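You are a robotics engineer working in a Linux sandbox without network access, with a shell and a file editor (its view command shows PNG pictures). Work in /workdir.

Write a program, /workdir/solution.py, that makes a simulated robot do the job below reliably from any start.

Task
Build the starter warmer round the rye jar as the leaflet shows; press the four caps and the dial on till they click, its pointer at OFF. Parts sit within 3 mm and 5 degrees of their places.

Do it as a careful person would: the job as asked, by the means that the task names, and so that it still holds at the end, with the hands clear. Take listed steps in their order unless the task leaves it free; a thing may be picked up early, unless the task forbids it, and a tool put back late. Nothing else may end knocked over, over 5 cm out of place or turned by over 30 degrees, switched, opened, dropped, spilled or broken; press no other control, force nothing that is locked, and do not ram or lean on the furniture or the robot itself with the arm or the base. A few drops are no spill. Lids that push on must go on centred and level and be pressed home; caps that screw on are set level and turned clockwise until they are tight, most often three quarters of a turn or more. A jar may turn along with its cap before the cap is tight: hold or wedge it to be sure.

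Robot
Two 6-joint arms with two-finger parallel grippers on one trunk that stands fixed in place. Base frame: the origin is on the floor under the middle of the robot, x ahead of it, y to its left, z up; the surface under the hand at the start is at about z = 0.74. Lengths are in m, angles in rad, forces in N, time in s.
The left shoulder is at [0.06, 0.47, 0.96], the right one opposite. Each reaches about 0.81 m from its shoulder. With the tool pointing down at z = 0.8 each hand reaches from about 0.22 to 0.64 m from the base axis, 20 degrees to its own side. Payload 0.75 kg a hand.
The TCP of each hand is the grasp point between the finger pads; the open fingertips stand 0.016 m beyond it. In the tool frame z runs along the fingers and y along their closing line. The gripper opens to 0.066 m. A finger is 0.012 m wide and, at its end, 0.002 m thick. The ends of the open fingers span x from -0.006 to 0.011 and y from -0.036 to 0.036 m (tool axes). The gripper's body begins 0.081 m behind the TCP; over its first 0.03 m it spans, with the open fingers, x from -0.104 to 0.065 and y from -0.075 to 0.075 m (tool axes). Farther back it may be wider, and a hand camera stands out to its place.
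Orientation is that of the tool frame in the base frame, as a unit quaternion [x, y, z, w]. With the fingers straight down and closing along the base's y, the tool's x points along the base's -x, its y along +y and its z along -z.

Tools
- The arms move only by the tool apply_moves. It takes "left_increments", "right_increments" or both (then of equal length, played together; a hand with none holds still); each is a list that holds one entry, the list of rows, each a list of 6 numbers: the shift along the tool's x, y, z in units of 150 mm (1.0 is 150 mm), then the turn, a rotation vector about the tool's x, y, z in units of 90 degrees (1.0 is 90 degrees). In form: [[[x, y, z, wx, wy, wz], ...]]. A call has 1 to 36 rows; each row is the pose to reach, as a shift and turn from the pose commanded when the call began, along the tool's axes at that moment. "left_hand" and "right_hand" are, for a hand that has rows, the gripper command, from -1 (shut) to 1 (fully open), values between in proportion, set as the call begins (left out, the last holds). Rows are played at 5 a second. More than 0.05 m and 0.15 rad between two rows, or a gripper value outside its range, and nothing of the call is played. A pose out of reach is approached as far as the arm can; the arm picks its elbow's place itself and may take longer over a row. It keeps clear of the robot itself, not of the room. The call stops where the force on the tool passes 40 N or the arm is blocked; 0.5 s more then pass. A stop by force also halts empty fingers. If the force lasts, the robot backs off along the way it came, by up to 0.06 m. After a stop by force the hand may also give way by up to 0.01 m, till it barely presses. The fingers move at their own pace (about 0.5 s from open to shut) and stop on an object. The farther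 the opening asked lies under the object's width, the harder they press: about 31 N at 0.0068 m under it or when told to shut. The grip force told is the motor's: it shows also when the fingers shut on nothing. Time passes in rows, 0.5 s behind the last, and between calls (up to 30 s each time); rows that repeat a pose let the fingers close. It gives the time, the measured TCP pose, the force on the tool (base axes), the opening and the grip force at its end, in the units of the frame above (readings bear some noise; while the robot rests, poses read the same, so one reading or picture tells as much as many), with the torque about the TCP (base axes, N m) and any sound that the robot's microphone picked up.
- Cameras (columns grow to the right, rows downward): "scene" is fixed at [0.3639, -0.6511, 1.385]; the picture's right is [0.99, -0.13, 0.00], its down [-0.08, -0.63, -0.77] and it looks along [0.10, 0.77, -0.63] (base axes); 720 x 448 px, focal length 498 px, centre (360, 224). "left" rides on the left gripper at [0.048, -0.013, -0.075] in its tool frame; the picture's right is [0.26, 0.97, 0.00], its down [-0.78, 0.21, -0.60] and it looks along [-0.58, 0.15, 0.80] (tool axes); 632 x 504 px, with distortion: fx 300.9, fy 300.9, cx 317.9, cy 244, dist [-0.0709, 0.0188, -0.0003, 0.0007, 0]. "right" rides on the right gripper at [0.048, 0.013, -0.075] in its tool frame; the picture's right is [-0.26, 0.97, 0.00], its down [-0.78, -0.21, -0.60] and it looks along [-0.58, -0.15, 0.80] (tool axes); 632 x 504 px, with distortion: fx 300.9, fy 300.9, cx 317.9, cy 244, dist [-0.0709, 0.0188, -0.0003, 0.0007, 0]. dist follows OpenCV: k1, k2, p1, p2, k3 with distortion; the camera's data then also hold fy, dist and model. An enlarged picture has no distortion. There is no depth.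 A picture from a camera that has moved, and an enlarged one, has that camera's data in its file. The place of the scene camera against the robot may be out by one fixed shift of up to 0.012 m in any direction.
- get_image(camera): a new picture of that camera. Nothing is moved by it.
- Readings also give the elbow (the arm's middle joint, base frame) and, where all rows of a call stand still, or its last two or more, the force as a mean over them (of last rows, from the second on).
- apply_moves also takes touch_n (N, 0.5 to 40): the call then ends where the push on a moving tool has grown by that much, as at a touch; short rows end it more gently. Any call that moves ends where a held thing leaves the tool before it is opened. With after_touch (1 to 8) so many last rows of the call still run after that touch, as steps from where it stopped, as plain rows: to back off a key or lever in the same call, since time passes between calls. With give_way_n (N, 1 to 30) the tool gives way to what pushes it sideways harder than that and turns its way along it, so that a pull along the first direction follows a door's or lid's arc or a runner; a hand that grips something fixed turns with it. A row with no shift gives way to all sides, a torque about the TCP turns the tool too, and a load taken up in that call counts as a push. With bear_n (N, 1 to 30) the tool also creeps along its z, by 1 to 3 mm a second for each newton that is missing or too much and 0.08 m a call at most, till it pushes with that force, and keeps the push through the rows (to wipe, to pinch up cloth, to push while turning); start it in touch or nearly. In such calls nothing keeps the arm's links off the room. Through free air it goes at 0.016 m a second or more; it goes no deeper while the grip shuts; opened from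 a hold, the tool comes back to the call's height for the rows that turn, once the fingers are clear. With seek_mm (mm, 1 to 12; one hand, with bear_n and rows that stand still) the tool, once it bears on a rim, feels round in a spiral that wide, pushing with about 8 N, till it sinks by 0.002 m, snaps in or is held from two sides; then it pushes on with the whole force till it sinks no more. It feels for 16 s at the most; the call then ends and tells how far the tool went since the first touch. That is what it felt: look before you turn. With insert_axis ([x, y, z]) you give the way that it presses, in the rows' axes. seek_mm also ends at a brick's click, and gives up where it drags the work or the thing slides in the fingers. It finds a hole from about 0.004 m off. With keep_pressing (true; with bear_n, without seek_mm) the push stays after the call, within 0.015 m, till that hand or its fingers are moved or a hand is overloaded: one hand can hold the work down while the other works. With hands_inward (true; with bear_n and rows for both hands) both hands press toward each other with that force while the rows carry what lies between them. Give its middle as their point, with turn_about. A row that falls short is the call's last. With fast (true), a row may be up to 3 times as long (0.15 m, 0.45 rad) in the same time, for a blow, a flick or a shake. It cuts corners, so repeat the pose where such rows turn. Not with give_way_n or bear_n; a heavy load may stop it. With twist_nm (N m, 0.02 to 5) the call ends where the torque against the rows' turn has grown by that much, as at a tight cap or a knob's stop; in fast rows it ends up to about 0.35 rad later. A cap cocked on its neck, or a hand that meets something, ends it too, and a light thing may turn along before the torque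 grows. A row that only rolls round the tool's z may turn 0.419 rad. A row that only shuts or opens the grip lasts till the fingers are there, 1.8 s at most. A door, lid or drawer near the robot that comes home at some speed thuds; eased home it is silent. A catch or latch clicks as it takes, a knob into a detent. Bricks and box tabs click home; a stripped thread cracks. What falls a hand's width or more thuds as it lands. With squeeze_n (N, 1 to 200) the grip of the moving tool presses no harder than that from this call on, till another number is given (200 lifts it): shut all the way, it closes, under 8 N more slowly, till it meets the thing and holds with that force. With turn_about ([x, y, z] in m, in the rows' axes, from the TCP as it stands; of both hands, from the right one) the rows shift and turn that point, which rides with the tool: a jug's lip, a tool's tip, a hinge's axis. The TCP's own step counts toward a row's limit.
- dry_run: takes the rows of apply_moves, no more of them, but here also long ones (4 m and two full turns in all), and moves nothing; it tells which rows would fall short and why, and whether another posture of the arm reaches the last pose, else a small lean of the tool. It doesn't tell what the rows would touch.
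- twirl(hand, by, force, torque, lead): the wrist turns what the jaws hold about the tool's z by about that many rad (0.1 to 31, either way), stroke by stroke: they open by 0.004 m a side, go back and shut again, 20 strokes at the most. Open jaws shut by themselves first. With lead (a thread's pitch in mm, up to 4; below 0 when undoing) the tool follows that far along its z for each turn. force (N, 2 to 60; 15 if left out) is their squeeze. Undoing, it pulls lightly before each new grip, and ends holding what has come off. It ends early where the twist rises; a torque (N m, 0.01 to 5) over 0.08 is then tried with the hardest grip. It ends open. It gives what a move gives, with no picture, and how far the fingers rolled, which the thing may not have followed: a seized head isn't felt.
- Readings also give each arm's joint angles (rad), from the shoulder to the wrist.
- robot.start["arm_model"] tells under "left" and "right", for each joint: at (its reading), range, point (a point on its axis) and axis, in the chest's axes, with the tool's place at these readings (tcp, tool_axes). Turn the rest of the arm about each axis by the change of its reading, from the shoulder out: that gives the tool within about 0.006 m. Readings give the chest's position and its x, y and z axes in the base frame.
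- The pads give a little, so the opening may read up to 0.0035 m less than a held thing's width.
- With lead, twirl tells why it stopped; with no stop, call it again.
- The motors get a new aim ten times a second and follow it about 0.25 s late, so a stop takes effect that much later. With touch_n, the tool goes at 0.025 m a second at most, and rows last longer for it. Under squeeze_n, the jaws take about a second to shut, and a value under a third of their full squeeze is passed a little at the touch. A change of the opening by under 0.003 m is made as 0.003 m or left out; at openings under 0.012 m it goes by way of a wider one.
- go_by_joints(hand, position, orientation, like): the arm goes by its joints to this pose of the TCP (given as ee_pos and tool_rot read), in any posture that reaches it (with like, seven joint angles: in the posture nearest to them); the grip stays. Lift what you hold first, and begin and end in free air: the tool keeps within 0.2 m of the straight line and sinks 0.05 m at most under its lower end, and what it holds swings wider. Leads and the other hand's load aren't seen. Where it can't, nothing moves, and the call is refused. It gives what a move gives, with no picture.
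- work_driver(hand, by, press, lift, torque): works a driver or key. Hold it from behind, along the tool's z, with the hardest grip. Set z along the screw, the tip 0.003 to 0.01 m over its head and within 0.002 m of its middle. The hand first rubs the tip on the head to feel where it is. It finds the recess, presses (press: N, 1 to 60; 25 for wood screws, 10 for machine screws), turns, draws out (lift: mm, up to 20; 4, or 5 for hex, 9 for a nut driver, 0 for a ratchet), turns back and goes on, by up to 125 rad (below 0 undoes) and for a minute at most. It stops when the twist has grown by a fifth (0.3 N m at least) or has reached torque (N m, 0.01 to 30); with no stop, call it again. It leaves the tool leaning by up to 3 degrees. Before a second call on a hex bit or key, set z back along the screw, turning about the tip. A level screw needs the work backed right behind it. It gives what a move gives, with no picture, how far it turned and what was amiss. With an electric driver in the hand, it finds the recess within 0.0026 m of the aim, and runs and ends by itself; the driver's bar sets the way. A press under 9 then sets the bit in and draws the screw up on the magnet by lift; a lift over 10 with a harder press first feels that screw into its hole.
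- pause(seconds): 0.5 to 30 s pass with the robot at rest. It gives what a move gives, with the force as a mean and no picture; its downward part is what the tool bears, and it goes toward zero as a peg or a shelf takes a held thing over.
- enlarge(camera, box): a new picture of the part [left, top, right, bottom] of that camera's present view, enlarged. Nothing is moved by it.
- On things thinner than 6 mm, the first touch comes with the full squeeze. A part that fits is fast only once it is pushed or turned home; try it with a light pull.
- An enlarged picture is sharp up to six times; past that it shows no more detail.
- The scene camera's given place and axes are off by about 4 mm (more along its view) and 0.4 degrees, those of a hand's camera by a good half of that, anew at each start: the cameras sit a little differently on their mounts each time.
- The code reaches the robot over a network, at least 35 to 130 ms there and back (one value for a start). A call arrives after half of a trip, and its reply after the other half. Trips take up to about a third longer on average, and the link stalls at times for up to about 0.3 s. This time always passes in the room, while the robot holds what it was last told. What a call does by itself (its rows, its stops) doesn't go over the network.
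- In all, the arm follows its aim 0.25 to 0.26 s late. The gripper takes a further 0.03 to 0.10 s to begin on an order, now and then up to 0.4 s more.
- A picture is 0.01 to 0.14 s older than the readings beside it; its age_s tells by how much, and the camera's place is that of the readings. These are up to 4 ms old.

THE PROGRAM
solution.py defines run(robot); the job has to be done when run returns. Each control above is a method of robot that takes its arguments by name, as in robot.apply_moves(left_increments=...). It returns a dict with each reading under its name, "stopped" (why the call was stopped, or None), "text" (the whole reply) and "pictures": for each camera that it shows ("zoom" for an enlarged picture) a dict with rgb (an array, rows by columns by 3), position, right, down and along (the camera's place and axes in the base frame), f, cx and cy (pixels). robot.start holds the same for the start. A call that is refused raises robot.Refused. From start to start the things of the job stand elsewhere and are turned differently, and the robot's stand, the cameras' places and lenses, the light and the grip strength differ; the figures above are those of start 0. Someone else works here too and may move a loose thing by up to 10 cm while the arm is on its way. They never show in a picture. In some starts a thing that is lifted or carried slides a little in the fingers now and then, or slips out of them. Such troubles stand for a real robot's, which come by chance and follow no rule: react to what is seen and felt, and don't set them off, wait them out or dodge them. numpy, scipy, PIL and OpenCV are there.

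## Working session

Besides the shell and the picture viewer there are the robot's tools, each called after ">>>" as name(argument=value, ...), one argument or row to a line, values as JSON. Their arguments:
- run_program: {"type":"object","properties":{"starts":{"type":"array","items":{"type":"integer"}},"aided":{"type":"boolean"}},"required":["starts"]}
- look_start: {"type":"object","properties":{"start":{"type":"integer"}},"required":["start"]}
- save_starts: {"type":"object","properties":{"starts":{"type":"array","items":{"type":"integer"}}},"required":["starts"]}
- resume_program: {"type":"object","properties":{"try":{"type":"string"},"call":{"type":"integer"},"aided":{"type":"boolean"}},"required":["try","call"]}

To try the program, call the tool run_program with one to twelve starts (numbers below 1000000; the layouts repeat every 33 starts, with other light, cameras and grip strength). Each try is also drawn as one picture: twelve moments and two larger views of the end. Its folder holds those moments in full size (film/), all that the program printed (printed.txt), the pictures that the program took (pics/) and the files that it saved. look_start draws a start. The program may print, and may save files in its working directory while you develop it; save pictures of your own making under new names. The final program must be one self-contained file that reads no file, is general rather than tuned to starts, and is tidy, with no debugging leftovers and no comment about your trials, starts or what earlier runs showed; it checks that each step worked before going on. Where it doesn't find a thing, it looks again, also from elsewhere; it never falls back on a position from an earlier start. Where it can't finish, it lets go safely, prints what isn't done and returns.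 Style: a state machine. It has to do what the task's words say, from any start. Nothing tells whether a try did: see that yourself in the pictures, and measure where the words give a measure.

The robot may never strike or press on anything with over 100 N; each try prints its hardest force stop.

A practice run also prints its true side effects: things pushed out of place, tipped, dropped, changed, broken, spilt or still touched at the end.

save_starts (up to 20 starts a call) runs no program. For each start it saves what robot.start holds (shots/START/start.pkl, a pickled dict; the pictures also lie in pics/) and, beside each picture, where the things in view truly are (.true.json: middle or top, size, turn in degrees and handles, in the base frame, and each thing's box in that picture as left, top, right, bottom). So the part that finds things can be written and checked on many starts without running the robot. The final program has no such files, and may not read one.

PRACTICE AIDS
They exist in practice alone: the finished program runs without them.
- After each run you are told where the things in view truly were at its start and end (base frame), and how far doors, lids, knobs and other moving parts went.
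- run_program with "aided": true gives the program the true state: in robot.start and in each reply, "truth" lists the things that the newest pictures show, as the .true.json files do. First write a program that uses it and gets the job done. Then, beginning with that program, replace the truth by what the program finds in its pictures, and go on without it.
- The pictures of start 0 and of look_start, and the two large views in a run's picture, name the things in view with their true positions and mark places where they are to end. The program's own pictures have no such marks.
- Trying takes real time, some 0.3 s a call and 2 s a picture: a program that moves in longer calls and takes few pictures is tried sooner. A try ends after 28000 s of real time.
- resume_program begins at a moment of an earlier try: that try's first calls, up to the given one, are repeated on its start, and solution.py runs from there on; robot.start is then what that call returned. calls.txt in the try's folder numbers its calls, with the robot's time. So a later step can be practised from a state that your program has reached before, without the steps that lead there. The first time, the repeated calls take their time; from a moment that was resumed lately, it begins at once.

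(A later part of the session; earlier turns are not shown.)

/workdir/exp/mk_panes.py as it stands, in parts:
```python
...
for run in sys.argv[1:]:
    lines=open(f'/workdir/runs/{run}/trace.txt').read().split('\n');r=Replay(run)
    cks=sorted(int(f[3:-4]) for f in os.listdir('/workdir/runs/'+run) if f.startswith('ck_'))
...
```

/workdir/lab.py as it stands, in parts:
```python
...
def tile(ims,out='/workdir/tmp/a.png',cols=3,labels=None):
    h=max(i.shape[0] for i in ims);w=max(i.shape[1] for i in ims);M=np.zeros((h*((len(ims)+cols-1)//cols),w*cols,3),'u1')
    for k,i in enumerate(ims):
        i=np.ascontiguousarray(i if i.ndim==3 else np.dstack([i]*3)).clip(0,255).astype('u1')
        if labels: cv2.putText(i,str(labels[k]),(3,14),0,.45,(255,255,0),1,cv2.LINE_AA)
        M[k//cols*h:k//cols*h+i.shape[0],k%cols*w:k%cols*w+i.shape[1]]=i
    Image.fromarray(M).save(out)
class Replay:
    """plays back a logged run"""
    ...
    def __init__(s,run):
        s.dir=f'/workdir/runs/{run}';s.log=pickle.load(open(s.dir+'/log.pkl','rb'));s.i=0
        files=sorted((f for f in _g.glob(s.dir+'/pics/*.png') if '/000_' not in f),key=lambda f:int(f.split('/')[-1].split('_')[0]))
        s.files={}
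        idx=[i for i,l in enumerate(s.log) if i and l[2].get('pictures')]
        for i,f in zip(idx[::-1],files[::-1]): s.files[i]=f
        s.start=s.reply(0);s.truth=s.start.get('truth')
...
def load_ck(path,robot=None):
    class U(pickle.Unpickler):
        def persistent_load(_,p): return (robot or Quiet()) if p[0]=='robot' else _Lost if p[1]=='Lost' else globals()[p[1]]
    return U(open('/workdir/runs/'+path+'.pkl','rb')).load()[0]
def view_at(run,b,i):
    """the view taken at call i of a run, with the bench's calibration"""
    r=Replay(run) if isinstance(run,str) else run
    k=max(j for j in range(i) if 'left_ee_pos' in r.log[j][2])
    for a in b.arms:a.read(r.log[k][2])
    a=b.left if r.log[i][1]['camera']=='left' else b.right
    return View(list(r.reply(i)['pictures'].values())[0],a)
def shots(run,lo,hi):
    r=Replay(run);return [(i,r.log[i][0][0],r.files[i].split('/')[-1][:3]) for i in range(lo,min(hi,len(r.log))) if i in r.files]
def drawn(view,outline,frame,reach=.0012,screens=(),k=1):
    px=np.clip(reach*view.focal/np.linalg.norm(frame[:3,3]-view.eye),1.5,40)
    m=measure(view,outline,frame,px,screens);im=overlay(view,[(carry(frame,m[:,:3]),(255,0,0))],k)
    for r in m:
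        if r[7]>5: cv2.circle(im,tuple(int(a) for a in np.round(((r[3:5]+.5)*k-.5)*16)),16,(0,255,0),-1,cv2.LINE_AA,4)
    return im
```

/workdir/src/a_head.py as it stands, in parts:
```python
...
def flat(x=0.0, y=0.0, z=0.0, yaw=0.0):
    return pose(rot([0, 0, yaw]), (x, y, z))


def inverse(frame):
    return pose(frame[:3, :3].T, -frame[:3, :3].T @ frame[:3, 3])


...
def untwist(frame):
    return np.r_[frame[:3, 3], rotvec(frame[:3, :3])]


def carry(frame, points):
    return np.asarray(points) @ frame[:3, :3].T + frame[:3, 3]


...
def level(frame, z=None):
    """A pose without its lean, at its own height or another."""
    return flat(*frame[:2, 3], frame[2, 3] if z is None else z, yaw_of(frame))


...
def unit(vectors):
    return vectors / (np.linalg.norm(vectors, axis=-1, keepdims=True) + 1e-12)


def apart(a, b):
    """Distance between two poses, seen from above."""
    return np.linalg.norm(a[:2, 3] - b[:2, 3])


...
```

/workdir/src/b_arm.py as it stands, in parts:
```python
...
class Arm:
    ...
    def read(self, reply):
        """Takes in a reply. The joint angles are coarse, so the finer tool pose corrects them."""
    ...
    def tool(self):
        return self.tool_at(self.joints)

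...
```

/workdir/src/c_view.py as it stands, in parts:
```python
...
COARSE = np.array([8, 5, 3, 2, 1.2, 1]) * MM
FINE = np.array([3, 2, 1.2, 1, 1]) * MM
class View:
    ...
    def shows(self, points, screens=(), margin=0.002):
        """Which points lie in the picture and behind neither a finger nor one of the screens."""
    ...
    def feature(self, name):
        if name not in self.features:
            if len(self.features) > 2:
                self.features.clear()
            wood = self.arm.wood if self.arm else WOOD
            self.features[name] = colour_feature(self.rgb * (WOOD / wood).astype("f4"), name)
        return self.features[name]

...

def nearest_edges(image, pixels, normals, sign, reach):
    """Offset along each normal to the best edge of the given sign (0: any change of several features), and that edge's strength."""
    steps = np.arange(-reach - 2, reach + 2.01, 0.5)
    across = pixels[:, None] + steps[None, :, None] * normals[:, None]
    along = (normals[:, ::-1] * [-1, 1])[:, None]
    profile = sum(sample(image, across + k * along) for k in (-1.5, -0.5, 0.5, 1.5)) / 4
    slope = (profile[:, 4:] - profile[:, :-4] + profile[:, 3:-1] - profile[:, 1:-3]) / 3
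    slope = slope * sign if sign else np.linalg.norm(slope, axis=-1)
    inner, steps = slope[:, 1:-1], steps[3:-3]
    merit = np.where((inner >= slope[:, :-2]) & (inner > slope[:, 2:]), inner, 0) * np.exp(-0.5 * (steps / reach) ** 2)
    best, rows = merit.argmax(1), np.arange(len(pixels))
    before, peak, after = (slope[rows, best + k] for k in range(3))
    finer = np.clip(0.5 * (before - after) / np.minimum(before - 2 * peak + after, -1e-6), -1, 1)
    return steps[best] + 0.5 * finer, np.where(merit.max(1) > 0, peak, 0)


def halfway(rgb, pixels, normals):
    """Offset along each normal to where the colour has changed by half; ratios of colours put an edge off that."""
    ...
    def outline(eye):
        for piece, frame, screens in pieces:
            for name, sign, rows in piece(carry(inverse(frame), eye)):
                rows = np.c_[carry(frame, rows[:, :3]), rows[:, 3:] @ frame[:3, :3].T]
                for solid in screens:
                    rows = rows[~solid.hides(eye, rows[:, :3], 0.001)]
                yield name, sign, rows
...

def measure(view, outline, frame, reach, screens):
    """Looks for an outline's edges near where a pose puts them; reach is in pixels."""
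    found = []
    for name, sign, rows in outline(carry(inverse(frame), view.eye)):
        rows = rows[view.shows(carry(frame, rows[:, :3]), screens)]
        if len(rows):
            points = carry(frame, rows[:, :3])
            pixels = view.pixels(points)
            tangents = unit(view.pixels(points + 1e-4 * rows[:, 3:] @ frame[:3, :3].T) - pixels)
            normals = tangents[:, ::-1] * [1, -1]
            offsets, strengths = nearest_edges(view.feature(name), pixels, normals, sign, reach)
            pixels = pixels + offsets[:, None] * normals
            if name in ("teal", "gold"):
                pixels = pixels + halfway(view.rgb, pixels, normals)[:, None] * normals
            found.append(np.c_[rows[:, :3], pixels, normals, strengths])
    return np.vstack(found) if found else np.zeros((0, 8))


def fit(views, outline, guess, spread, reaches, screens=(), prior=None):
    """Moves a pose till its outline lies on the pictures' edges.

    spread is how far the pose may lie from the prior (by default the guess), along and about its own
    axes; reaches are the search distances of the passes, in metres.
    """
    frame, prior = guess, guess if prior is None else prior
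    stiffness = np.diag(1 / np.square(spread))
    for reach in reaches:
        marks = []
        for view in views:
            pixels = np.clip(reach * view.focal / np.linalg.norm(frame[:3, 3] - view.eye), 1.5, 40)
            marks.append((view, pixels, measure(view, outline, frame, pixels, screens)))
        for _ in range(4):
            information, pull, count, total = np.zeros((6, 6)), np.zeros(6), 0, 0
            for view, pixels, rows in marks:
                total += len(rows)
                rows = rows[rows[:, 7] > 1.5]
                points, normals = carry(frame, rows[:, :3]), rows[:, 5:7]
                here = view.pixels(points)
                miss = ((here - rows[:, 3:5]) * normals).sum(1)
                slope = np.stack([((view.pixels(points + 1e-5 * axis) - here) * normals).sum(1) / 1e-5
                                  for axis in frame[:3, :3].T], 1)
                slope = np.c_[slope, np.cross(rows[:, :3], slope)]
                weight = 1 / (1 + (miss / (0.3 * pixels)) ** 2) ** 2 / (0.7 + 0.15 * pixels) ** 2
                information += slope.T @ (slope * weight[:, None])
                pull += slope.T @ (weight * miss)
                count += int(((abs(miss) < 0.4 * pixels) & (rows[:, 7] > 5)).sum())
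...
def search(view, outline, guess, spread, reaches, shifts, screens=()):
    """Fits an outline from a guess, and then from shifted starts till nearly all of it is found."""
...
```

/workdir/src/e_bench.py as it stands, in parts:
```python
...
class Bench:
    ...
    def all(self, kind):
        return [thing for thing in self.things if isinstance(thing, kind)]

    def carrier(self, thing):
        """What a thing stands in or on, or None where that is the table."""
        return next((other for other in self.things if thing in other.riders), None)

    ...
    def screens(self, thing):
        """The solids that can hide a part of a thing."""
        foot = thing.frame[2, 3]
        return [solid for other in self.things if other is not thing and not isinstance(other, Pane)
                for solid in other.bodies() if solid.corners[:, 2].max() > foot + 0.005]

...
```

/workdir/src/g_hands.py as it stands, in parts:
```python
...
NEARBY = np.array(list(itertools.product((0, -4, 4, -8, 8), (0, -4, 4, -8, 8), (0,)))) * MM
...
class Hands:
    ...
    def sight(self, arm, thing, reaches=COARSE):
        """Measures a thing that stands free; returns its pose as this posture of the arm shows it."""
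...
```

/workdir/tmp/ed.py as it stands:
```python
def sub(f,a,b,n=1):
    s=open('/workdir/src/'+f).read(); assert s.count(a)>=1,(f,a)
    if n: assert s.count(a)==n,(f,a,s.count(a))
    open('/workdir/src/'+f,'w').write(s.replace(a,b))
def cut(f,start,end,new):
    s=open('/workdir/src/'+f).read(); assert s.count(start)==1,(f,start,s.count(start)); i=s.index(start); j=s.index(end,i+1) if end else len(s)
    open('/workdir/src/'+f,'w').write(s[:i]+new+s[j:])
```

>>> run_program(
  starts=[1,3,5,6,7,9],
)

```text
start 1: the program ran to its end; ended at 1126 s after 979 calls; force stops 0; side effects: none; picture: runs/026_start1/film.png
truly, at the start (base frame, m): warmer base middle [0.434, -0.01, 0.762], turned -90.0 degrees; heat plate middle [0.591, 0.023, 0.746], turned -12.0 degrees; rye starter jar middle [0.507, -0.191, 0.778], turned -102.0 degrees; corner post middle [0.434, 0.305, 0.813], turned -88.0 degrees; warmer pane middle [0.453, 0.164, 0.794], turned -79.0 degrees; corner post middle [0.484, 0.307, 0.813], turned -88.0 degrees; warmer pane middle [0.497, 0.173, 0.794], turned -79.0 degrees; corner post middle [0.534, 0.309, 0.813], turned -88.0 degrees; warmer pane middle [0.541, 0.181, 0.794], turned -79.0 degrees; corner post middle [0.584, 0.311, 0.813], turned -88.0 degrees; warmer pane middle [0.585, 0.19, 0.794], turned -79.0 degrees; top frame middle [0.383, -0.219, 0.744], turned 107.0 degrees; warmer lid middle [0.684, -0.251, 0.755], turned 108.0 degrees; post cap middle [0.275, -0.132, 0.746], turned 72.0 degrees; post cap middle [0.257, -0.171, 0.746], turned 26.0 degrees; post cap middle [0.379, -0.342, 0.746], turned 61.0 degrees
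truly, at the end (base frame, m): warmer base middle [0.316, 0.086, 0.762], turned -177.0 degrees; heat plate middle [0.317, 0.058, 0.779], turned -156.0 degrees; rye starter jar middle [0.318, 0.057, 0.823], turned -64.0 degrees; corner post middle [0.264, 0.105, 0.818], turned -87.0 degrees; warmer pane middle [0.32, 0.008, 0.821], turned -177.0 degrees; corner post middle [0.364, 0.111, 0.818], turned -177.0 degrees; warmer pane middle [0.367, 0.061, 0.821], turned -87.0 degrees; corner post middle [0.27, 0.005, 0.818], turned -87.0 degrees; warmer pane middle [0.314, 0.108, 0.821], turned 3.0 degrees; corner post middle [0.37, 0.011, 0.818], turned -177.0 degrees; warmer pane middle [0.267, 0.055, 0.821], turned 93.0 degrees; top frame middle [0.317, 0.058, 0.873], turned 93.0 degrees; warmer lid middle [0.317, 0.059, 0.886], turned -176.0 degrees; post cap middle [0.37, 0.011, 0.884], turned 45.0 degrees; post cap middle [0.364, 0.111, 0.884], turned -41.0 degrees; post cap middle [0.27, 0.005, 0.884], turned 114.0 degrees
@93 Setback: the base is not where it was.
@329 Setback: the jar does not sit right.
@585 Setback: the fingers are not round the middle of the pane.
@979 The warmer is built.

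start 3: the program ran to its end; ended at 866 s after 691 calls; force stops 0; side effects: none; picture: runs/026_start3/film.png
truly, at the start (base frame, m): warmer base middle [0.496, 0.053, 0.762], turned -88.0 degrees; heat plate middle [0.343, 0.099, 0.746], turned -85.0 degrees; rye starter jar middle [0.549, -0.214, 0.778], turned 86.0 degrees; corner post middle [0.325, 0.324, 0.813], turned -86.0 degrees; warmer pane middle [0.467, 0.225, 0.794], turned -101.0 degrees; corner post middle [0.375, 0.327, 0.813], turned -86.0 degrees; warmer pane middle [0.511, 0.216, 0.794], turned -101.0 degrees; corner post middle [0.425, 0.33, 0.813], turned -86.0 degrees; warmer pane middle [0.555, 0.208, 0.794], turned -101.0 degrees; corner post middle [0.475, 0.333, 0.813], turned -86.0 degrees; warmer pane middle [0.599, 0.199, 0.794], turned -101.0 degrees; top frame middle [0.444, -0.101, 0.744], turned -92.0 degrees; warmer lid middle [0.682, -0.264, 0.755], turned 147.0 degrees; post cap middle [0.301, 0.009, 0.746], turned -75.0 degrees; post cap middle [0.291, -0.047, 0.746], turned 113.0 degrees; post cap middle [0.294, -0.103, 0.746], turned 129.0 degrees
truly, at the end (base frame, m): warmer base middle [0.358, 0.041, 0.762], turned 0.0 degrees; heat plate middle [0.359, 0.07, 0.779], turned -86.0 degrees; rye starter jar middle [0.358, 0.072, 0.823], turned 117.0 degrees; corner post middle [0.309, 0.12, 0.818], turned 180.0 degrees; warmer pane middle [0.357, 0.02, 0.821], turned 180.0 degrees; corner post middle [0.409, 0.12, 0.818], turned 180.0 degrees; warmer pane middle [0.408, 0.07, 0.821], turned -91.0 degrees; corner post middle [0.308, 0.02, 0.818], turned 180.0 degrees; warmer pane middle [0.532, 0.222, 0.794], turned -95.0 degrees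; corner post middle [0.408, 0.02, 0.818], turned 180.0 degrees; warmer pane middle [0.576, 0.218, 0.794], turned -95.0 degrees; top frame middle [0.418, -0.202, 0.744], turned -62.0 degrees; warmer lid middle [0.682, -0.264, 0.755], turned 147.0 degrees; post cap middle [0.344, -0.123, 0.746], turned -89.0 degrees; post cap middle [0.295, -0.22, 0.746], turned 143.0 degrees; post cap middle [0.294, -0.103, 0.746], turned 129.0 degrees
@562 Setback: the fingers are not round the middle of the pane.
@577 Setback: the fingers are not round the middle of the pane.
@581 Setback: the pane is not where it was.
@669 Setback: the pane is not where it was.
@691 Setback: the pane is not where it was.

start 5: the program ran to its end; ended at 737 s after 605 calls; force stops 0; side effects: none; picture: runs/026_start5/film.png
truly, at the start (base frame, m): warmer base middle [0.553, 0.032, 0.762], turned -95.0 degrees; heat plate middle [0.355, 0.027, 0.746], turned -158.0 degrees; rye starter jar middle [0.668, -0.113, 0.778], turned 150.0 degrees; corner post middle [0.507, 0.306, 0.813], turned -87.0 degrees; warmer pane middle [0.501, 0.189, 0.794], turned -88.0 degrees; corner post middle [0.557, 0.309, 0.813], turned -87.0 degrees; warmer pane middle [0.546, 0.191, 0.794], turned -88.0 degrees; corner post middle [0.607, 0.312, 0.813], turned -87.0 degrees; warmer pane middle [0.591, 0.193, 0.794], turned -88.0 degrees; corner post middle [0.656, 0.314, 0.813], turned -87.0 degrees; warmer pane middle [0.636, 0.195, 0.794], turned -88.0 degrees; top frame middle [0.537, -0.196, 0.744], turned -111.0 degrees; warmer lid middle [0.679, -0.217, 0.755], turned 7.0 degrees; post cap middle [0.416, -0.051, 0.746], turned -162.0 degrees; post cap middle [0.34, -0.096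, 0.746], turned -99.0 degrees; post cap middle [0.352, -0.164, 0.746], turned -148.0 degrees
truly, at the end (base frame, m): warmer base middle [0.387, 0.032, 0.762], turned 3.0 degrees; heat plate middle [0.385, 0.06, 0.779], turned 160.0 degrees; rye starter jar middle [0.385, 0.061, 0.823], turned -147.0 degrees; corner post middle [0.433, 0.113, 0.818], turned -176.0 degrees; warmer pane middle [0.478, 0.199, 0.794], turned -79.0 degrees; corner post middle [0.338, 0.008, 0.818], turned -177.0 degrees; warmer pane middle [0.52, 0.206, 0.794], turned -78.0 degrees; corner post middle [0.438, 0.013, 0.818], turned -177.0 degrees; warmer pane middle [0.564, 0.215, 0.794], turned -79.0 degrees; corner post middle [0.333, 0.107, 0.818], turned -177.0 degrees; warmer pane middle [0.608, 0.223, 0.794], turned -79.0 degrees; top frame middle [0.537, -0.196, 0.744], turned -111.0 degrees; warmer lid middle [0.679, -0.217, 0.755], turned 7.0 degrees; post cap middle [0.371, -0.225, 0.746], turned -162.0 degrees; post cap middle [0.386, -0.161, 0.746], turned -99.0 degrees; post cap middle [0.352, -0.164, 0.746], turned -148.0 degrees
@126 Setback: the cap is not where it was.
@296 Setback: the dial has not clicked.
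@321 Setback: the dial has not clicked.
@595 Setback: the pane is not where it was.
@605 Setback: the pane is not where it was.

start 6: the program ran to its end; ended at 739 s after 596 calls; force stops 0; side effects: none; picture: runs/026_start6/film.png
truly, at the start (base frame, m): warmer base middle [0.486, 0.114, 0.762], turned -104.0 degrees; heat plate middle [0.314, 0.091, 0.746], turned -112.0 degrees; rye starter jar middle [0.583, -0.055, 0.778], turned 173.0 degrees; corner post middle [0.521, 0.394, 0.813], turned -82.0 degrees; warmer pane middle [0.475, 0.283, 0.794], turned -87.0 degrees; corner post middle [0.57, 0.401, 0.813], turned -82.0 degrees; warmer pane middle [0.52, 0.286, 0.794], turned -87.0 degrees; corner post middle [0.62, 0.408, 0.813], turned -82.0 degrees; warmer pane middle [0.565, 0.288, 0.794], turned -87.0 degrees; corner post middle [0.669, 0.414, 0.813], turned -82.0 degrees; warmer pane middle [0.61, 0.291, 0.794], turned -87.0 degrees; top frame middle [0.429, -0.077, 0.744], turned -126.0 degrees; warmer lid middle [0.676, -0.203, 0.755], turned -95.0 degrees; post cap middle [0.312, -0.029, 0.746], turned -96.0 degrees; post cap middle [0.276, -0.077, 0.746], turned -131.0 degrees; post cap middle [0.277, -0.019, 0.746], turned -90.0 degrees
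truly, at the end (base frame, m): warmer base middle [0.337, 0.095, 0.762], turned 179.0 degrees; heat plate middle [0.336, 0.066, 0.779], turned -98.0 degrees; rye starter jar middle [0.337, 0.068, 0.823], turned -174.0 degrees; corner post middle [0.285, 0.018, 0.818], turned 179.0 degrees; warmer pane middle [0.473, 0.283, 0.794], turned -87.0 degrees; corner post middle [0.385, 0.015, 0.818], turned 179.0 degrees; warmer pane middle [0.52, 0.286, 0.794], turned -87.0 degrees; corner post middle [0.387, 0.115, 0.818], turned -91.0 degrees; warmer pane middle [0.565, 0.288, 0.794], turned -87.0 degrees; corner post middle [0.287, 0.118, 0.818], turned 179.0 degrees; warmer pane middle [0.61, 0.291, 0.794], turned -87.0 degrees; top frame middle [0.437, -0.155, 0.744], turned -140.0 degrees; warmer lid middle [0.676, -0.203, 0.755], turned -95.0 degrees; post cap middle [0.316, -0.195, 0.746], turned -126.0 degrees; post cap middle [0.276, -0.077, 0.746], turned -131.0 degrees; post cap middle [0.301, -0.135, 0.746], turned -46.0 degrees
@388 Setback: the fingers are not round the middle of the post.
@541 Setback: the pane is not where it was.
@562 Setback: the pane is not where it was.
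@586 Setback: the pane is not where it was.
@596 Setback: the pane is not where it was.

start 7: the program ran to its end; ended at 412 s after 289 calls; force stops 0; side effects: sw base is still touched; picture: runs/026_start7/film.png
truly, at the start (base frame, m): warmer base middle [0.447, 0.054, 0.762], turned -88.0 degrees; heat plate middle [0.335, 0.209, 0.746], turned -38.0 degrees; rye starter jar middle [0.649, 0.09, 0.778], turned -85.0 degrees; corner post middle [0.48, 0.346, 0.813], turned -84.0 degrees; warmer pane middle [0.454, 0.23, 0.794], turned -90.0 degrees; corner post middle [0.529, 0.352, 0.813], turned -84.0 degrees; warmer pane middle [0.499, 0.23, 0.794], turned -90.0 degrees; corner post middle [0.579, 0.358, 0.813], turned -84.0 degrees; warmer pane middle [0.544, 0.23, 0.794], turned -90.0 degrees; corner post middle [0.629, 0.363, 0.813], turned -84.0 degrees; warmer pane middle [0.589, 0.229, 0.794], turned -90.0 degrees; top frame middle [0.442, -0.115, 0.744], turned -90.0 degrees; warmer lid middle [0.638, -0.094, 0.755], turned -2.0 degrees; post cap middle [0.31, 0.051, 0.746], turned -66.0 degrees; post cap middle [0.28, -0.076, 0.746], turned -10.0 degrees; post cap middle [0.302, -0.178, 0.746], turned -79.0 degrees
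truly, at the end (base frame, m): warmer base middle [0.447, 0.054, 0.762], turned -88.0 degrees; heat plate middle [0.36, 0.341, 0.746], turned -67.0 degrees; rye starter jar middle [0.649, 0.09, 0.778], turned -85.0 degrees; corner post middle [0.48, 0.346, 0.813], turned -84.0 degrees; warmer pane middle [0.421, 0.199, 0.794], turned -76.0 degrees; corner post middle [0.529, 0.352, 0.813], turned -84.0 degrees; warmer pane middle [0.464, 0.212, 0.794], turned -75.0 degrees; corner post middle [0.579, 0.358, 0.813], turned -84.0 degrees; warmer pane middle [0.508, 0.223, 0.794], turned -76.0 degrees; corner post middle [0.629, 0.363, 0.813], turned -84.0 degrees; warmer pane middle [0.552, 0.233, 0.794], turned -76.0 degrees; top frame middle [0.527, -0.225, 0.744], turned -75.0 degrees; warmer lid middle [0.638, -0.094, 0.755], turned -2.0 degrees; post cap middle [0.306, 0.191, 0.746], turned -49.0 degrees; post cap middle [0.28, -0.076, 0.746], turned -10.0 degrees; post cap middle [0.302, -0.178, 0.746], turned -79.0 degrees
@107 Setback: the left arm cannot reach [0.683 0.163 0.761].
@240 Setback: the base is in the way of the fingers.
@256 Setback: the base is in the way of the fingers.
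@271 Setback: the base is in the way of the fingers.
@289 Setback: the base is in the way of the fingers.

start 9: the program ran to its end; ended at 1383 s after 1128 calls; force stops 1, the hardest at 40 N; side effects: none; picture: runs/026_start9/film.png
truly, at the start (base frame, m): warmer base middle [0.473, 0.075, 0.762], turned -90.0 degrees; heat plate middle [0.38, 0.225, 0.746], turned -45.0 degrees; rye starter jar middle [0.575, -0.057, 0.778], turned 87.0 degrees; corner post middle [0.418, 0.366, 0.813], turned -89.0 degrees; warmer pane middle [0.53, 0.225, 0.794], turned -91.0 degrees; corner post middle [0.468, 0.366, 0.813], turned -89.0 degrees; warmer pane middle [0.575, 0.224, 0.794], turned -91.0 degrees; corner post middle [0.518, 0.367, 0.813], turned -89.0 degrees; warmer pane middle [0.62, 0.223, 0.794], turned -91.0 degrees; corner post middle [0.568, 0.367, 0.813], turned -89.0 degrees; warmer pane middle [0.665, 0.221, 0.794], turned -91.0 degrees; top frame middle [0.447, -0.107, 0.744], turned -74.0 degrees; warmer lid middle [0.641, -0.191, 0.755], turned -151.0 degrees; post cap middle [0.34, 0.031, 0.746], turned -134.0 degrees; post cap middle [0.326, -0.051, 0.746], turned 82.0 degrees; post cap middle [0.325, -0.234, 0.746], turned -15.0 degrees
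truly, at the end (base frame, m): warmer base middle [0.348, 0.025, 0.762], turned -1.0 degrees; heat plate middle [0.348, 0.054, 0.779], turned 30.0 degrees; rye starter jar middle [0.348, 0.053, 0.823], turned 101.0 degrees; corner post middle [0.299, 0.105, 0.818], turned 179.0 degrees; warmer pane middle [0.347, 0.004, 0.821], turned 179.0 degrees; corner post middle [0.399, 0.103, 0.818], turned 179.0 degrees; warmer pane middle [0.398, 0.053, 0.821], turned -91.0 degrees; corner post middle [0.297, 0.005, 0.818], turned 179.0 degrees; warmer pane middle [0.298, 0.055, 0.821], turned 89.0 degrees; corner post middle [0.397, 0.003, 0.818], turned 179.0 degrees; warmer pane middle [0.349, 0.104, 0.821], turned 179.0 degrees; top frame middle [0.348, 0.054, 0.873], turned -91.0 degrees; warmer lid middle [0.347, 0.053, 0.886], turned -91.0 degrees; post cap middle [0.297, 0.005, 0.884], turned -90.0 degrees; post cap middle [0.399, 0.103, 0.884], turned 5.0 degrees; post cap middle [0.299, 0.105, 0.884], turned -61.0 degrees
@301 Setback: the base is in the way of the fingers.
@387 Setback: the dial has not clicked.
@489 Setback: the jar does not sit right.
@1128 The warmer is built.
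```

```bash
cd /workdir; for s in 3 5 6; do echo == $s; awk '/^pick pane/{p=1} p' runs/026_start$s/trace.txt | grep -v glide | cut -c1-150 | head -48; done
```

```text
== 3
pick pane left tilt -10 cost 0.8 [0.45 0.23] -> [0.357 0.02 ] -86
   sight pane [ 0.5  0.2 -0.9 -2.6  0.4 -4.3] 0.82 59
   sight pane [ 0.3  0.5 -0.9  3.1  0.3  0.4] 0.77 49
   grip [-0.3  0.6  0.7  0.9  2.8 -7.7] 2.0
   hold [-0.2  0.2 -0.3  1.5 -2.9 -1. ] 0.93 67
   base [ 0.1 -0.2 -0.3 -0.1 -0.5  1. ] 0.76 203 2
   hold [ 0.   0.1  0.3  0.9 -0.6 -0.7] 0.86 64
   base [ 0.2 -0.4 -0.1 -0.1 -1.1 -0.5] 0.78 205 2
   down -1.7 [ 1.8 -2.4 10. ]
   base [-0.1  0.3 -0.3 -1.6  0.2  2.3] 0.63 120 2
   check [ 0.  -0.6 -1.   0.6  0.  -8.6] 0.98 43
@550 715s choose
pick pane left tilt 5 cost 0.8 [0.494 0.226] -> [0.408 0.07 ] 5
   sight pane [ 0.5  4.4 -0.8 49.2  1.8 -8.1] 0.65 46
   sight pane [ 7.7 -1.8 -0.1 14.7  6.8  4.3] 0.72 46
Setback: the fingers are not round the middle of the pane.
@562 729s recover
@564 733s choose
pick pane left tilt 5 cost 0.8 [0.492 0.235] -> [0.408 0.07 ] 5
   sight pane [-0.3  3.5 -0.6 -7.3  0.1 -8.6] 0.65 44
   sight pane [-4.1 -0.3 -0.1 10.9 -0.1 10.8] 0.47 28
Setback: the fingers are not round the middle of the pane.
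@577 744s recover
@579 748s choose
pick pane left tilt 5 cost 0.8 [0.488 0.23 ] -> [0.408 0.07 ] 5
   sight pane [  0.4   0.6   0.3 -17.7  -0.4  -6.1] 0.43 30
Setback: the pane is not where it was.
@581 750s recover
@587 759s choose
pick pane left tilt 5 cost 0.8 [0.488 0.231] -> [0.408 0.07 ] 5
   sight pane [ -3.5  -1.8   0.4 -22.7  -0.6   2.3] 0.64 43
   sight pane [ 0.3  0.2 -0.7  2.2 -0.   1.3] 0.67 41
   grip [-0.4  0.2 -0.  -7.8 -2.4  6.7] 2.0
   hold [ -0.6   0.4   0.8   3.7 -11.3   0.5] 0.81 58
   base [-0.5  0.1 -0.4  0.1  0.8 -1.6] 0.79 174 2
   hold [ 0.1  0.2  1.1  0.8 12.4 -2.4] 0.82 59
   base [ 0.3 -0.2 -0.3  0.6  0.4 -2. ] 0.78 164 2
   down -2.8 [0.8 0.  2.6]
   base [-0.2  0.5 -0.6 -1.4  0.1  0.5] 0.81 67 2
   check [-0.1 -0.8  2.7  5.8  0.  -5.1] 0.63 31
@654 823s choose
pick pane left tilt -5 cost 0.6 [0.538 0.223] -> [0.307 0.071] 5
   sight pane [ -4.7   6.4  -0.2 -12.6  -0.2  -1.2] 0.72 48
   sight pane [ 4.1  1.3 -0.3  9.   0.  -0.6] 0.4 26
Setback: the pane is not where it was.
@669 838s recover
@677 850s choose
pick pane left tilt -5 cost 0.5 [0.525 0.22 ] -> [0.307 0.071] 5
== 5
pick pane left tilt -15 cost 1.8 [0.476 0.197] -> [0.386 0.01 ] -99
   sight pane [  0.7  -7.7  -0.7 -87.9   0.1 -14.4] 0.87 62
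   sight pane [-7.4  1.5 -1.  -8.9 -0.1 -7.7] 0.39 23
Setback: the pane is not where it was.
@595 721s recover
@603 732s choose
pick pane left tilt -15 cost 1.8 [0.484 0.201] -> [0.386 0.01 ] -97
   sight pane [ 1.1  4.4 -0.7 17.8  0.1 18.4] 0.43 30
Setback: the pane is not where it was.
@605 737s recover
== 6
pick pane left tilt -5 cost 0.8 [0.479 0.281] -> [0.339 0.016] -95
   sight pane [  1.6  -1.4  -0.7 -10.8   0.2  -6.6] 0.7 51
   sight pane [-3.9  0.8 -0.4 -2.1 -0.2  3.1] 0.37 22
Setback: the pane is not where it was.
@541 671s recover
@549 682s choose
pick pane left tilt -5 cost 0.8 [0.48  0.284] -> [0.339 0.016] -94
   sight pane [  0.3  -4.6  -0.4 -66.5   0.   -2.2] 0.67 47
   sight pane [  0.    3.7  -1.1 -10.2   0.2   2.1] 0.44 27
Setback: the pane is not where it was.
@562 696s recover
@570 707s choose
pick pane left tilt -5 cost 0.8 [0.486 0.283] -> [0.339 0.016] -95
   sight pane [ -7.7   8.2   0.1 -11.1  -0.5  25.5] 0.55 36
   sight pane [ -7.6   2.5  -0.5  -4.8   0.2 -41.2] 0.31 17
Setback: the pane is not where it was.
@586 723s recover
@594 734s choose
pick pane left tilt -5 cost 0.8 [0.478 0.277] -> [0.339 0.016] -96
   sight pane [  4.4   0.9   0.1  13.6  -0.1 -18. ] 0.41 30
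Setback: the pane is not where it was.
@596 739s recover
```

```bash
cd /workdir && cat > exp/v_sight.py <<'EOF'
"""python3 exp/v_sight.py kind run:ck ... : the zooms of the pick after each checkpoint, with the fitted outline"""
exec(open('/workdir/lab.py').read())
import os
kind=globals()[sys.argv[1]];ims=[];lab=[]
for a in sys.argv[2:]:
    run,at=a.split(':');at=int(at);r=Replay(run);job,_=load_ck(f'{run}/ck_{at}');b=job.bench
    L=open(r.dir+'/trace.txt').read().split('\n');k=max(i for i,l in enumerate(L) if l.startswith('@%d '%at))
    src=np.array(re.search(r'\[(.*?)\]',L[k+1])[1].split(),float);thing=min(b.all(kind),key=lambda t:np.linalg.norm(t.frame[:2,3]-src))
    end=min([int(f[3:-4]) for f in os.listdir(r.dir) if f.startswith('ck_') and int(f[3:-4])>at]+[9999])
    for n,i in enumerate([i for i,kk,_ in shots(run,at+1,end+1) if kk=='e'][:2]):
        v=view_at(r,b,i);b.picture=lambda *a,**k:v
        try:F=job.hands.sight(v.arm,thing,(COARSE,FINE)[n])
        except Lost:F=thing.frame
        ims.append(drawn(v,thing.outline,F,screens=b.screens(thing),k=.8));lab.append(f'{run[4:]} {i}')
tile(ims,labels=lab)
EOF
python3 exp/v_sight.py Pane 026_start3:550 026_start6:$(grep -B1 -m1 "^pick pane" runs/026_start6/trace.txt | head -1 | sed 's/@\([0-9]*\).*/\1/') 026_start5:$(grep -B1 -m1 "^pick pane" runs/026_start5/trace.txt | head -1 | sed 's/@\([0-9]*\).*/\1/')
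```

```text
   sight pane [ 0.5  4.4 -0.8 49.2  1.8 -8.1] 0.65 46
   sight pane [ 7.7 -1.8 -0.1 14.7  6.8  4.3] 0.72 46
   sight pane [  1.6  -1.4  -0.7 -10.8   0.2  -6.6] 0.7 51
   sight pane [-3.9  0.8 -0.4 -2.1 -0.2  3.1] 0.37 22
   sight pane [  0.7  -7.7  -0.7 -87.9   0.1 -14.4] 0.87 62
   sight pane [-7.4  1.5 -1.  -8.9 -0.1 -7.7] 0.39 23
```

View /workdir/tmp/a.png

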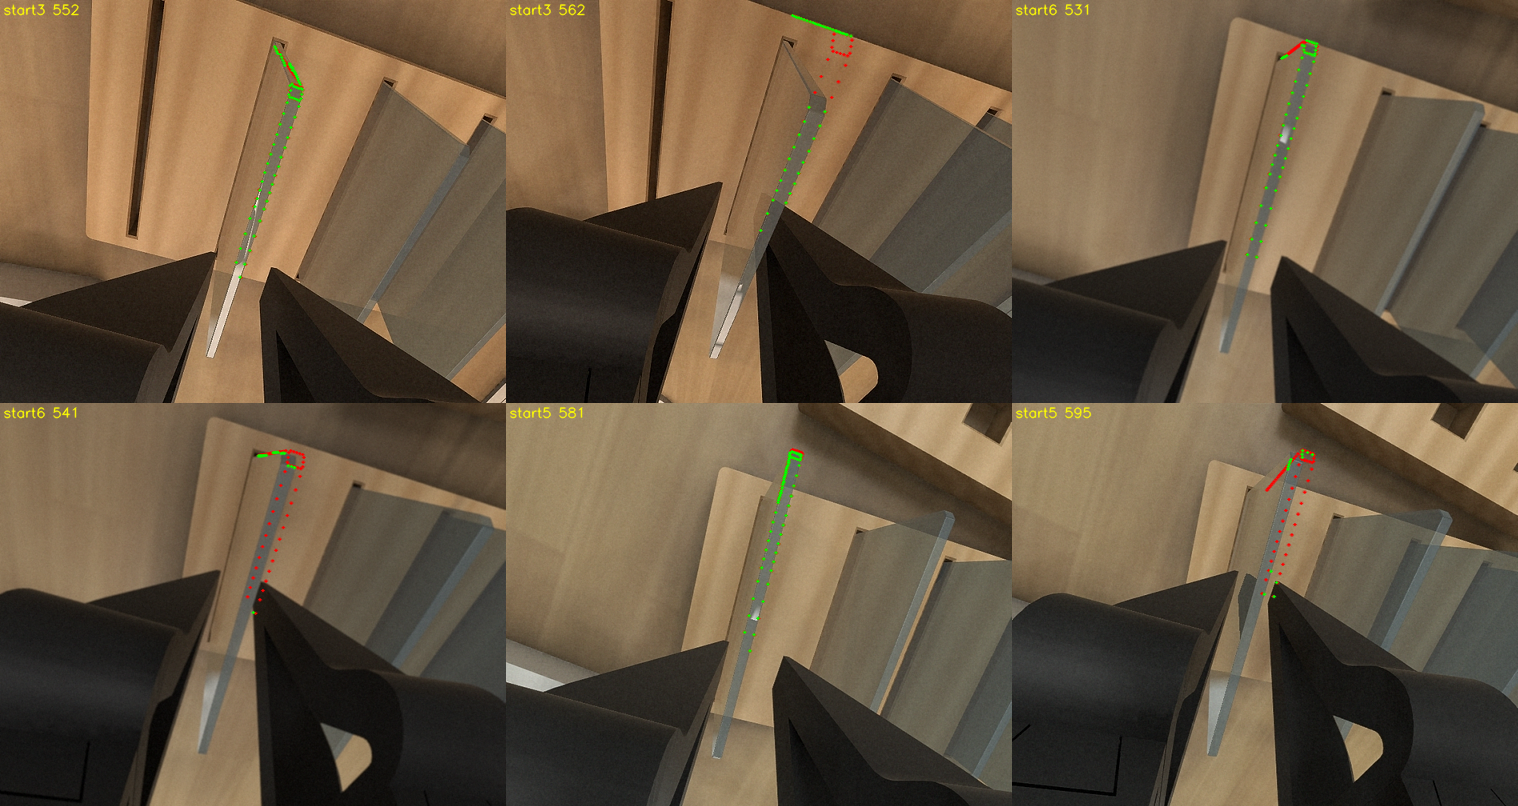

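```bash
cd /workdir && cat > exp/mk_sights.py <<'EOF'
"""collects the two zooms of each grasp: tmp/sights.pkl"""
exec(open('/workdir/lab.py').read())
import os
data=[]
for run in sorted(sum([[f.split('/')[-1] for f in _g.glob('/workdir/runs/'+a+'*')] for a in sys.argv[2:]],[])):
    L=open(f'/workdir/runs/{run}/trace.txt').read().split('\n');r=Replay(run)
    cks=sorted(int(f[3:-4]) for f in os.listdir('/workdir/runs/'+run) if f.startswith('ck_'))
    for k,l in enumerate(L):
        m=re.match(r'(pick|drag) (%s)( rack)? (left|right) tilt (\S+).*?\[(.*?)\]'%sys.argv[1],l)
        if not m:continue
        at=int(re.match(r'@(\d+)',L[k-1])[1]);end=min([c for c in cks if c>at]+[len(r.log)-1])
        job,_=load_ck(f'{run}/ck_{at}');b=job.bench
        S=shots(run,at+1,end+1);V=[(i,kk,view_at(r,b,i)) for i,kk,_ in S]
        if not V:continue
        kind=[t for t in b.things if t.name==m[2]]
        thing=min(kind,key=lambda t:apart(t.frame,V[0][2].tool@flat(z=.05)))
        for i,kk,v in V: v.arm_wood=v.arm.wood;v.arm=None;v.rgb=r.files[i]
        data.append(dict(run=run,at=at,line=l,tilt=float(m[5]),views=V,frame=thing.frame,screens=b.screens(thing),carrier=b.carrier(thing) and b.carrier(thing).frame))
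pickle.dump(data,open('/workdir/tmp/sights_%s.pkl'%sys.argv[1].replace(' ','_'),'wb'));print(len(data))
EOF
python3 exp/mk_sights.py pane 024 026; python3 exp/mk_sights.py post 024 026
python3 - <<'EOF'
exec(open('/workdir/tmp/ed.py').read())
sub('c_view.py','''    steps = np.arange(-reach - 2, reach + 2.01, 0.5)
''','''    steps = np.arange(-np.ceil(reach.max()) - 2, np.ceil(reach.max()) + 2.01, 0.5)
''')
sub('c_view.py','''    merit = np.where((inner >= slope[:, :-2]) & (inner > slope[:, 2:]), inner, 0) * np.exp(-0.5 * (steps / reach) ** 2)
''','''    share = steps / reach[:, None]
    merit = np.where((inner >= slope[:, :-2]) & (inner > slope[:, 2:]) & (abs(share) < 1.2), inner, 0) * np.exp(-0.5 * share ** 2)
''')
sub('c_view.py','''def nearest_edges(image, pixels, normals, sign, reach):
    """Offset along each normal to the best edge of the given sign (0: any change of several features), and that edge's strength."""''','''def nearest_edges(image, pixels, normals, sign, reach):
    """Offset along each normal to the best edge of a sign within its reach, and that edge's strength."""''')
cut('c_view.py','def measure(','def fit(','''def measure(view, outline, frame, reach, screens):
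    """Looks for an outline's edges near where a pose puts them.

    Returns rows of the point, the edge's pixel, its normal, its strength and the reach in pixels.
    """
    found = [np.zeros((0, 9))]
    for name, sign, rows in outline(carry(inverse(frame), view.eye)):
        rows = rows[view.shows(carry(frame, rows[:, :3]), screens)]
        if len(rows):
            points = carry(frame, rows[:, :3])
            pixels = view.pixels(points)
            reaches = np.clip(reach * view.focal / np.linalg.norm(points - view.eye, axis=1), 1.5, 40)
            tangents = unit(view.pixels(points + 1e-4 * rows[:, 3:] @ frame[:3, :3].T) - pixels)
            normals = tangents[:, ::-1] * [1, -1]
            offsets, strengths = nearest_edges(view.feature(name), pixels, normals, sign, reaches)
            pixels = pixels + offsets[:, None] * normals
            if name in ("teal", "gold"):
                pixels = pixels + halfway(view.rgb, pixels, normals)[:, None] * normals
            found.append(np.c_[rows[:, :3], pixels, normals, strengths, reaches])
    return np.vstack(found)


''')
sub('c_view.py','''        marks = []
        for view in views:
            pixels = np.clip(reach * view.focal / np.linalg.norm(frame[:3, 3] - view.eye), 1.5, 40)
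            marks.append((view, pixels, measure(view, outline, frame, pixels, screens)))
''','''        marks = [(view, measure(view, outline, frame, reach, screens)) for view in views]
''')
sub('c_view.py','''            for view, pixels, rows in marks:
                total += len(rows)
                rows = rows[rows[:, 7] > 1.5]
                points, normals = carry(frame, rows[:, :3]), rows[:, 5:7]
''','''            for view, rows in marks:
                total += len(rows)
                rows = rows[rows[:, 7] > 1.5]
                points, normals, pixels = carry(frame, rows[:, :3]), rows[:, 5:7], rows[:, 8]
''')
s=open('/workdir/lab.py').read()
s=s.replace("""    px=np.clip(reach*view.focal/np.linalg.norm(frame[:3,3]-view.eye),1.5,40)
    m=measure(view,outline,frame,px,screens)""","""    m=measure(view,outline,frame,reach,screens)""")
s+='''
class _A: pass
def prep(v):
    if isinstance(v.rgb,str): v.rgb=np.array(Image.open(v.rgb).convert('RGB'))
    a=_A();a.wood=v.arm_wood;v.arm=a;return v
def sights(kind): return pickle.load(open('/workdir/tmp/sights_%s.pkl'%kind,'rb'))
'''
open('/workdir/lab.py','w').write(s)
EOF
cat > exp/t_s1.py <<'EOF'
exec(open('/workdir/lab.py').read())
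kind=globals()[sys.argv[1]];cutz=float(sys.argv[2])
top=lambda eye:[(n,s,r[r[:,2]>cutz]) for n,s,r in kind.outline(eye)]
ims=[];lab=[];t0=time.time()
for d in sights(kind.name):
    F=d['frame'];msg='';bad=False
    for n,(i,k,v) in enumerate([x for x in d['views'] if x[1]=='e'][:2]):
        if n and i-d['views'][0][0]>20:break
        prep(v)
        f=search(v,top,F,[.005,.005,.0015,.004,.004,.05],(COARSE[1:],FINE)[n],NEARBY,d['screens'])
        e=untwist(inverse(F)@f.frame)*1e3;msg+=' | %5.1f %5.1f %5.1f %4.0f %.2f %d'%(*e[:3],e[5],f.support,f.count)
        F=level(f.frame,F[2,3])
        if f.support<.75 or n and np.hypot(*e[:2])>1.5: ims.append(drawn(v,top,f.frame,screens=d['screens'],k=.8));lab.append('%s %d'%(d['run'],i));bad=True
    if bad or len(sys.argv)>3:print(d['run'][1:3],d['run'][9:],d['at'],d['line'][0],msg)
print(len(ims),time.time()-t0)
if ims:tile(ims[:9],labels=lab[:9])
EOF
python3 exp/t_s1.py Pane 0.085 all
```

```text
55
44
24 0 356 p  |   0.2  -1.3  -0.9   -1 0.88 46 |  -0.2  -0.2  -1.2    3 0.89 41
24 0 419 p  |   0.3  -0.0  -1.0    2 0.91 48 |   0.0   0.0  -1.2    2 0.89 39
24 0 482 p  |   0.9   1.3  -0.9   -0 0.88 45 |   0.7   0.7  -1.1    4 0.84 37
24 0 544 p  |   0.9   0.9  -1.0   -1 0.90 45 |  -0.3   0.0  -0.6    5 0.91 41
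24 1 56 d  |   0.3  -1.5  -0.9    4 0.88 43 |  -0.2   0.0  -0.7    1 0.94 44
24 2 56 d  |  -0.3  -1.3  -1.1    7 0.98 48 |  -0.1   0.3  -1.3    1 1.00 41
24 2 419 p  |  -1.2  -0.0  -1.1  -15 0.87 45 |   0.3  -0.2  -1.4    4 0.96 44
24 2 476 p  |  -0.8  -0.4  -0.9  -34 0.75 38 |   0.2  -0.2  -1.2    6 0.62 26
24 2 497 p  |   0.2  -0.1  -1.3   33 1.00 50 |  -0.2  -0.2  -1.7    3 1.00 42
24 2 553 p  |  -1.7  -0.9  -1.1   -4 1.00 50 |  -0.0   0.1  -1.7    2 1.00 40
24 2 575 p  |  -2.6  -0.7  -1.2   26 1.00 49 |  -0.2  -0.2  -2.0    3 1.00 42
24 2 629 p  |   0.5  -1.5  -0.7   12 0.68 34
24 2 637 p  |   0.8  -1.0  -0.7   -2 0.76 39 |   0.5   0.2  -1.6    2 0.82 37
24 4 56 d  |   1.0  -0.2  -1.0    2 0.92 45 |   0.2  -0.4  -1.2    1 0.89 39
24 4 493 p  |   1.1   0.0  -0.8  -15 0.81 44 |   0.2   0.1  -1.2    6 0.78 36
24 4 551 p  |   0.2   1.2  -1.1  -30 0.90 47 |   0.4  -0.2  -1.3    3 0.87 39
24 4 611 p  |   1.1   1.1  -0.7  -29 0.88 45 |  -1.0  -0.2  -0.8    1 0.77 34
24 4 672 p  |   7.3   0.6  -0.8  -37 0.75 36 |  -7.9   0.2  -1.1   -2 0.82 36
24 5 75 d  |   0.3  -1.1  -0.7    2 0.92 48 |  -0.2  -0.3  -1.3    1 0.88 37
24 5 547 p  |  -0.3   1.7  -0.6  -56 0.84 43 |   0.5   0.2  -0.8    0 0.80 35
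24 9 56 d  |   0.0  -1.4  -0.7    2 0.96 46 |  -0.1  -0.3  -0.8    2 0.86 38
24 9 75 d  |  -4.5  -1.8  -0.3  -29 0.84 42 |   2.0  -0.4  -0.8    6 0.95 42
24 9 550 p  |   1.1   5.2  -0.3  -43 0.88 45
24 9 558 p  |   1.4   6.5  -0.3   -4 0.92 47
24 9 566 p  |   1.2   7.6   0.1   -9 0.67 34
24 9 574 p  |   1.1   7.4   0.6   -3 0.88 44
26 1 56 d  |  -0.2  -0.4  -0.4    3 0.82 41 |   0.1  -0.0  -0.6    3 0.91 42
26 1 517 p  |   0.2   0.0  -0.3  -14 0.94 49 |  -0.5  -0.0  -0.7    2 0.89 41
26 1 572 p  |  -3.0   0.2  -0.4  -22 0.96 52 |   0.2  -0.5  -1.2    1 0.92 35
26 1 587 p  |  -0.1   0.3  -0.4   -2 0.94 49 |  -0.1  -0.1  -0.7    0 0.91 42
26 1 645 p  |  -1.8  -0.3  -0.5  -25 0.87 45 |  -3.0  -0.0  -0.9    2 0.96 46
26 1 701 p  |  -0.1  -0.2  -0.2  -25 0.71 37 |  -3.9  -0.3  -0.7    1 0.91 40
26 3 56 d  |   0.1  -0.9  -0.9    0 0.96 48 |   0.6  -0.2  -1.2    3 0.77 34
26 3 492 p  |   0.5   0.5  -1.1   -5 0.91 48 |   0.4  -0.2  -1.3    4 0.87 39
26 3 550 p  |   0.4  -0.3  -1.1   -9 1.00 52 |   8.4   1.4  -0.5    6 0.62 28
26 3 564 p  |   0.3   4.2  -0.6   -7 0.65 32 |  -8.0  -2.2  -1.4    3 1.00 39
26 3 579 p  |  -3.0  -1.2  -0.6   -7 0.92 46
26 3 587 p  |   3.1   1.1  -1.1   -9 0.76 39 |  -7.8  -2.8  -0.8    5 0.73 30
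26 3 654 p  |  -8.1   7.9  -0.5    1 0.60 28 |   8.6   1.5  -1.8    1 0.80 36
26 3 677 p  |  -0.2   0.0   0.1    3 0.86 43 |   4.6  -3.1  -1.6   -5 0.86 38
26 5 74 d  |   0.9  -1.2  -0.8    3 0.94 48 |   0.0   0.2  -1.1    0 0.86 38
26 5 579 p  |   0.1   0.8  -0.6  -15 0.85 44 |  -1.4  -6.1  -0.9  -10 0.82 36
26 5 603 p  |  -1.8   2.6  -0.6   20 0.86 43
26 6 529 p  |   1.7  -0.4  -0.7   -5 0.93 50 |  -0.6  -0.2  -1.1    4 0.84 37
26 6 549 p  |   0.3   1.6  -0.5    6 0.82 42 |   0.0  -1.7  -0.8    1 0.67 28
26 6 570 p  |   0.8   6.9  -0.5   10 0.43 21 |   0.1   3.3  -1.2   -7 0.94 31
26 6 594 p  |   4.3  -0.5   0.1  -18 0.46 25
26 7 83 d  |   0.5  -0.0  -1.3   -2 1.00 51 |   0.6  -0.4  -0.8    6 0.86 36
26 7 146 d  |   2.3  -1.5  -1.0  -11 0.96 48 |  -0.0  -0.2  -0.9    8 0.90 38
26 9 56 d  |   0.2  -1.7  -0.7    3 0.94 46 |   0.4  -0.0  -0.9    2 0.89 41
26 9 73 d  |   1.1  -0.3  -0.5  -14 0.92 47 |   0.1  -0.4  -0.9    2 0.89 39
26 9 667 p  |   0.8   0.1  -0.5  -14 0.88 46 |   0.3  -0.1  -0.8    2 0.87 39
26 9 727 p  |   2.1   0.7  -0.5  -37 1.00 53 |  -0.1  -0.9  -0.7    4 0.98 43
26 9 784 p  |   0.5   2.6  -0.7  -37 0.90 47 |  -0.1   0.1  -1.1    1 0.98 43
26 9 845 p  |   4.0   0.2   0.6  -45 0.74 37 |  -5.8   3.3  -0.7    9 0.84 41
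23 27.505769968032837
```

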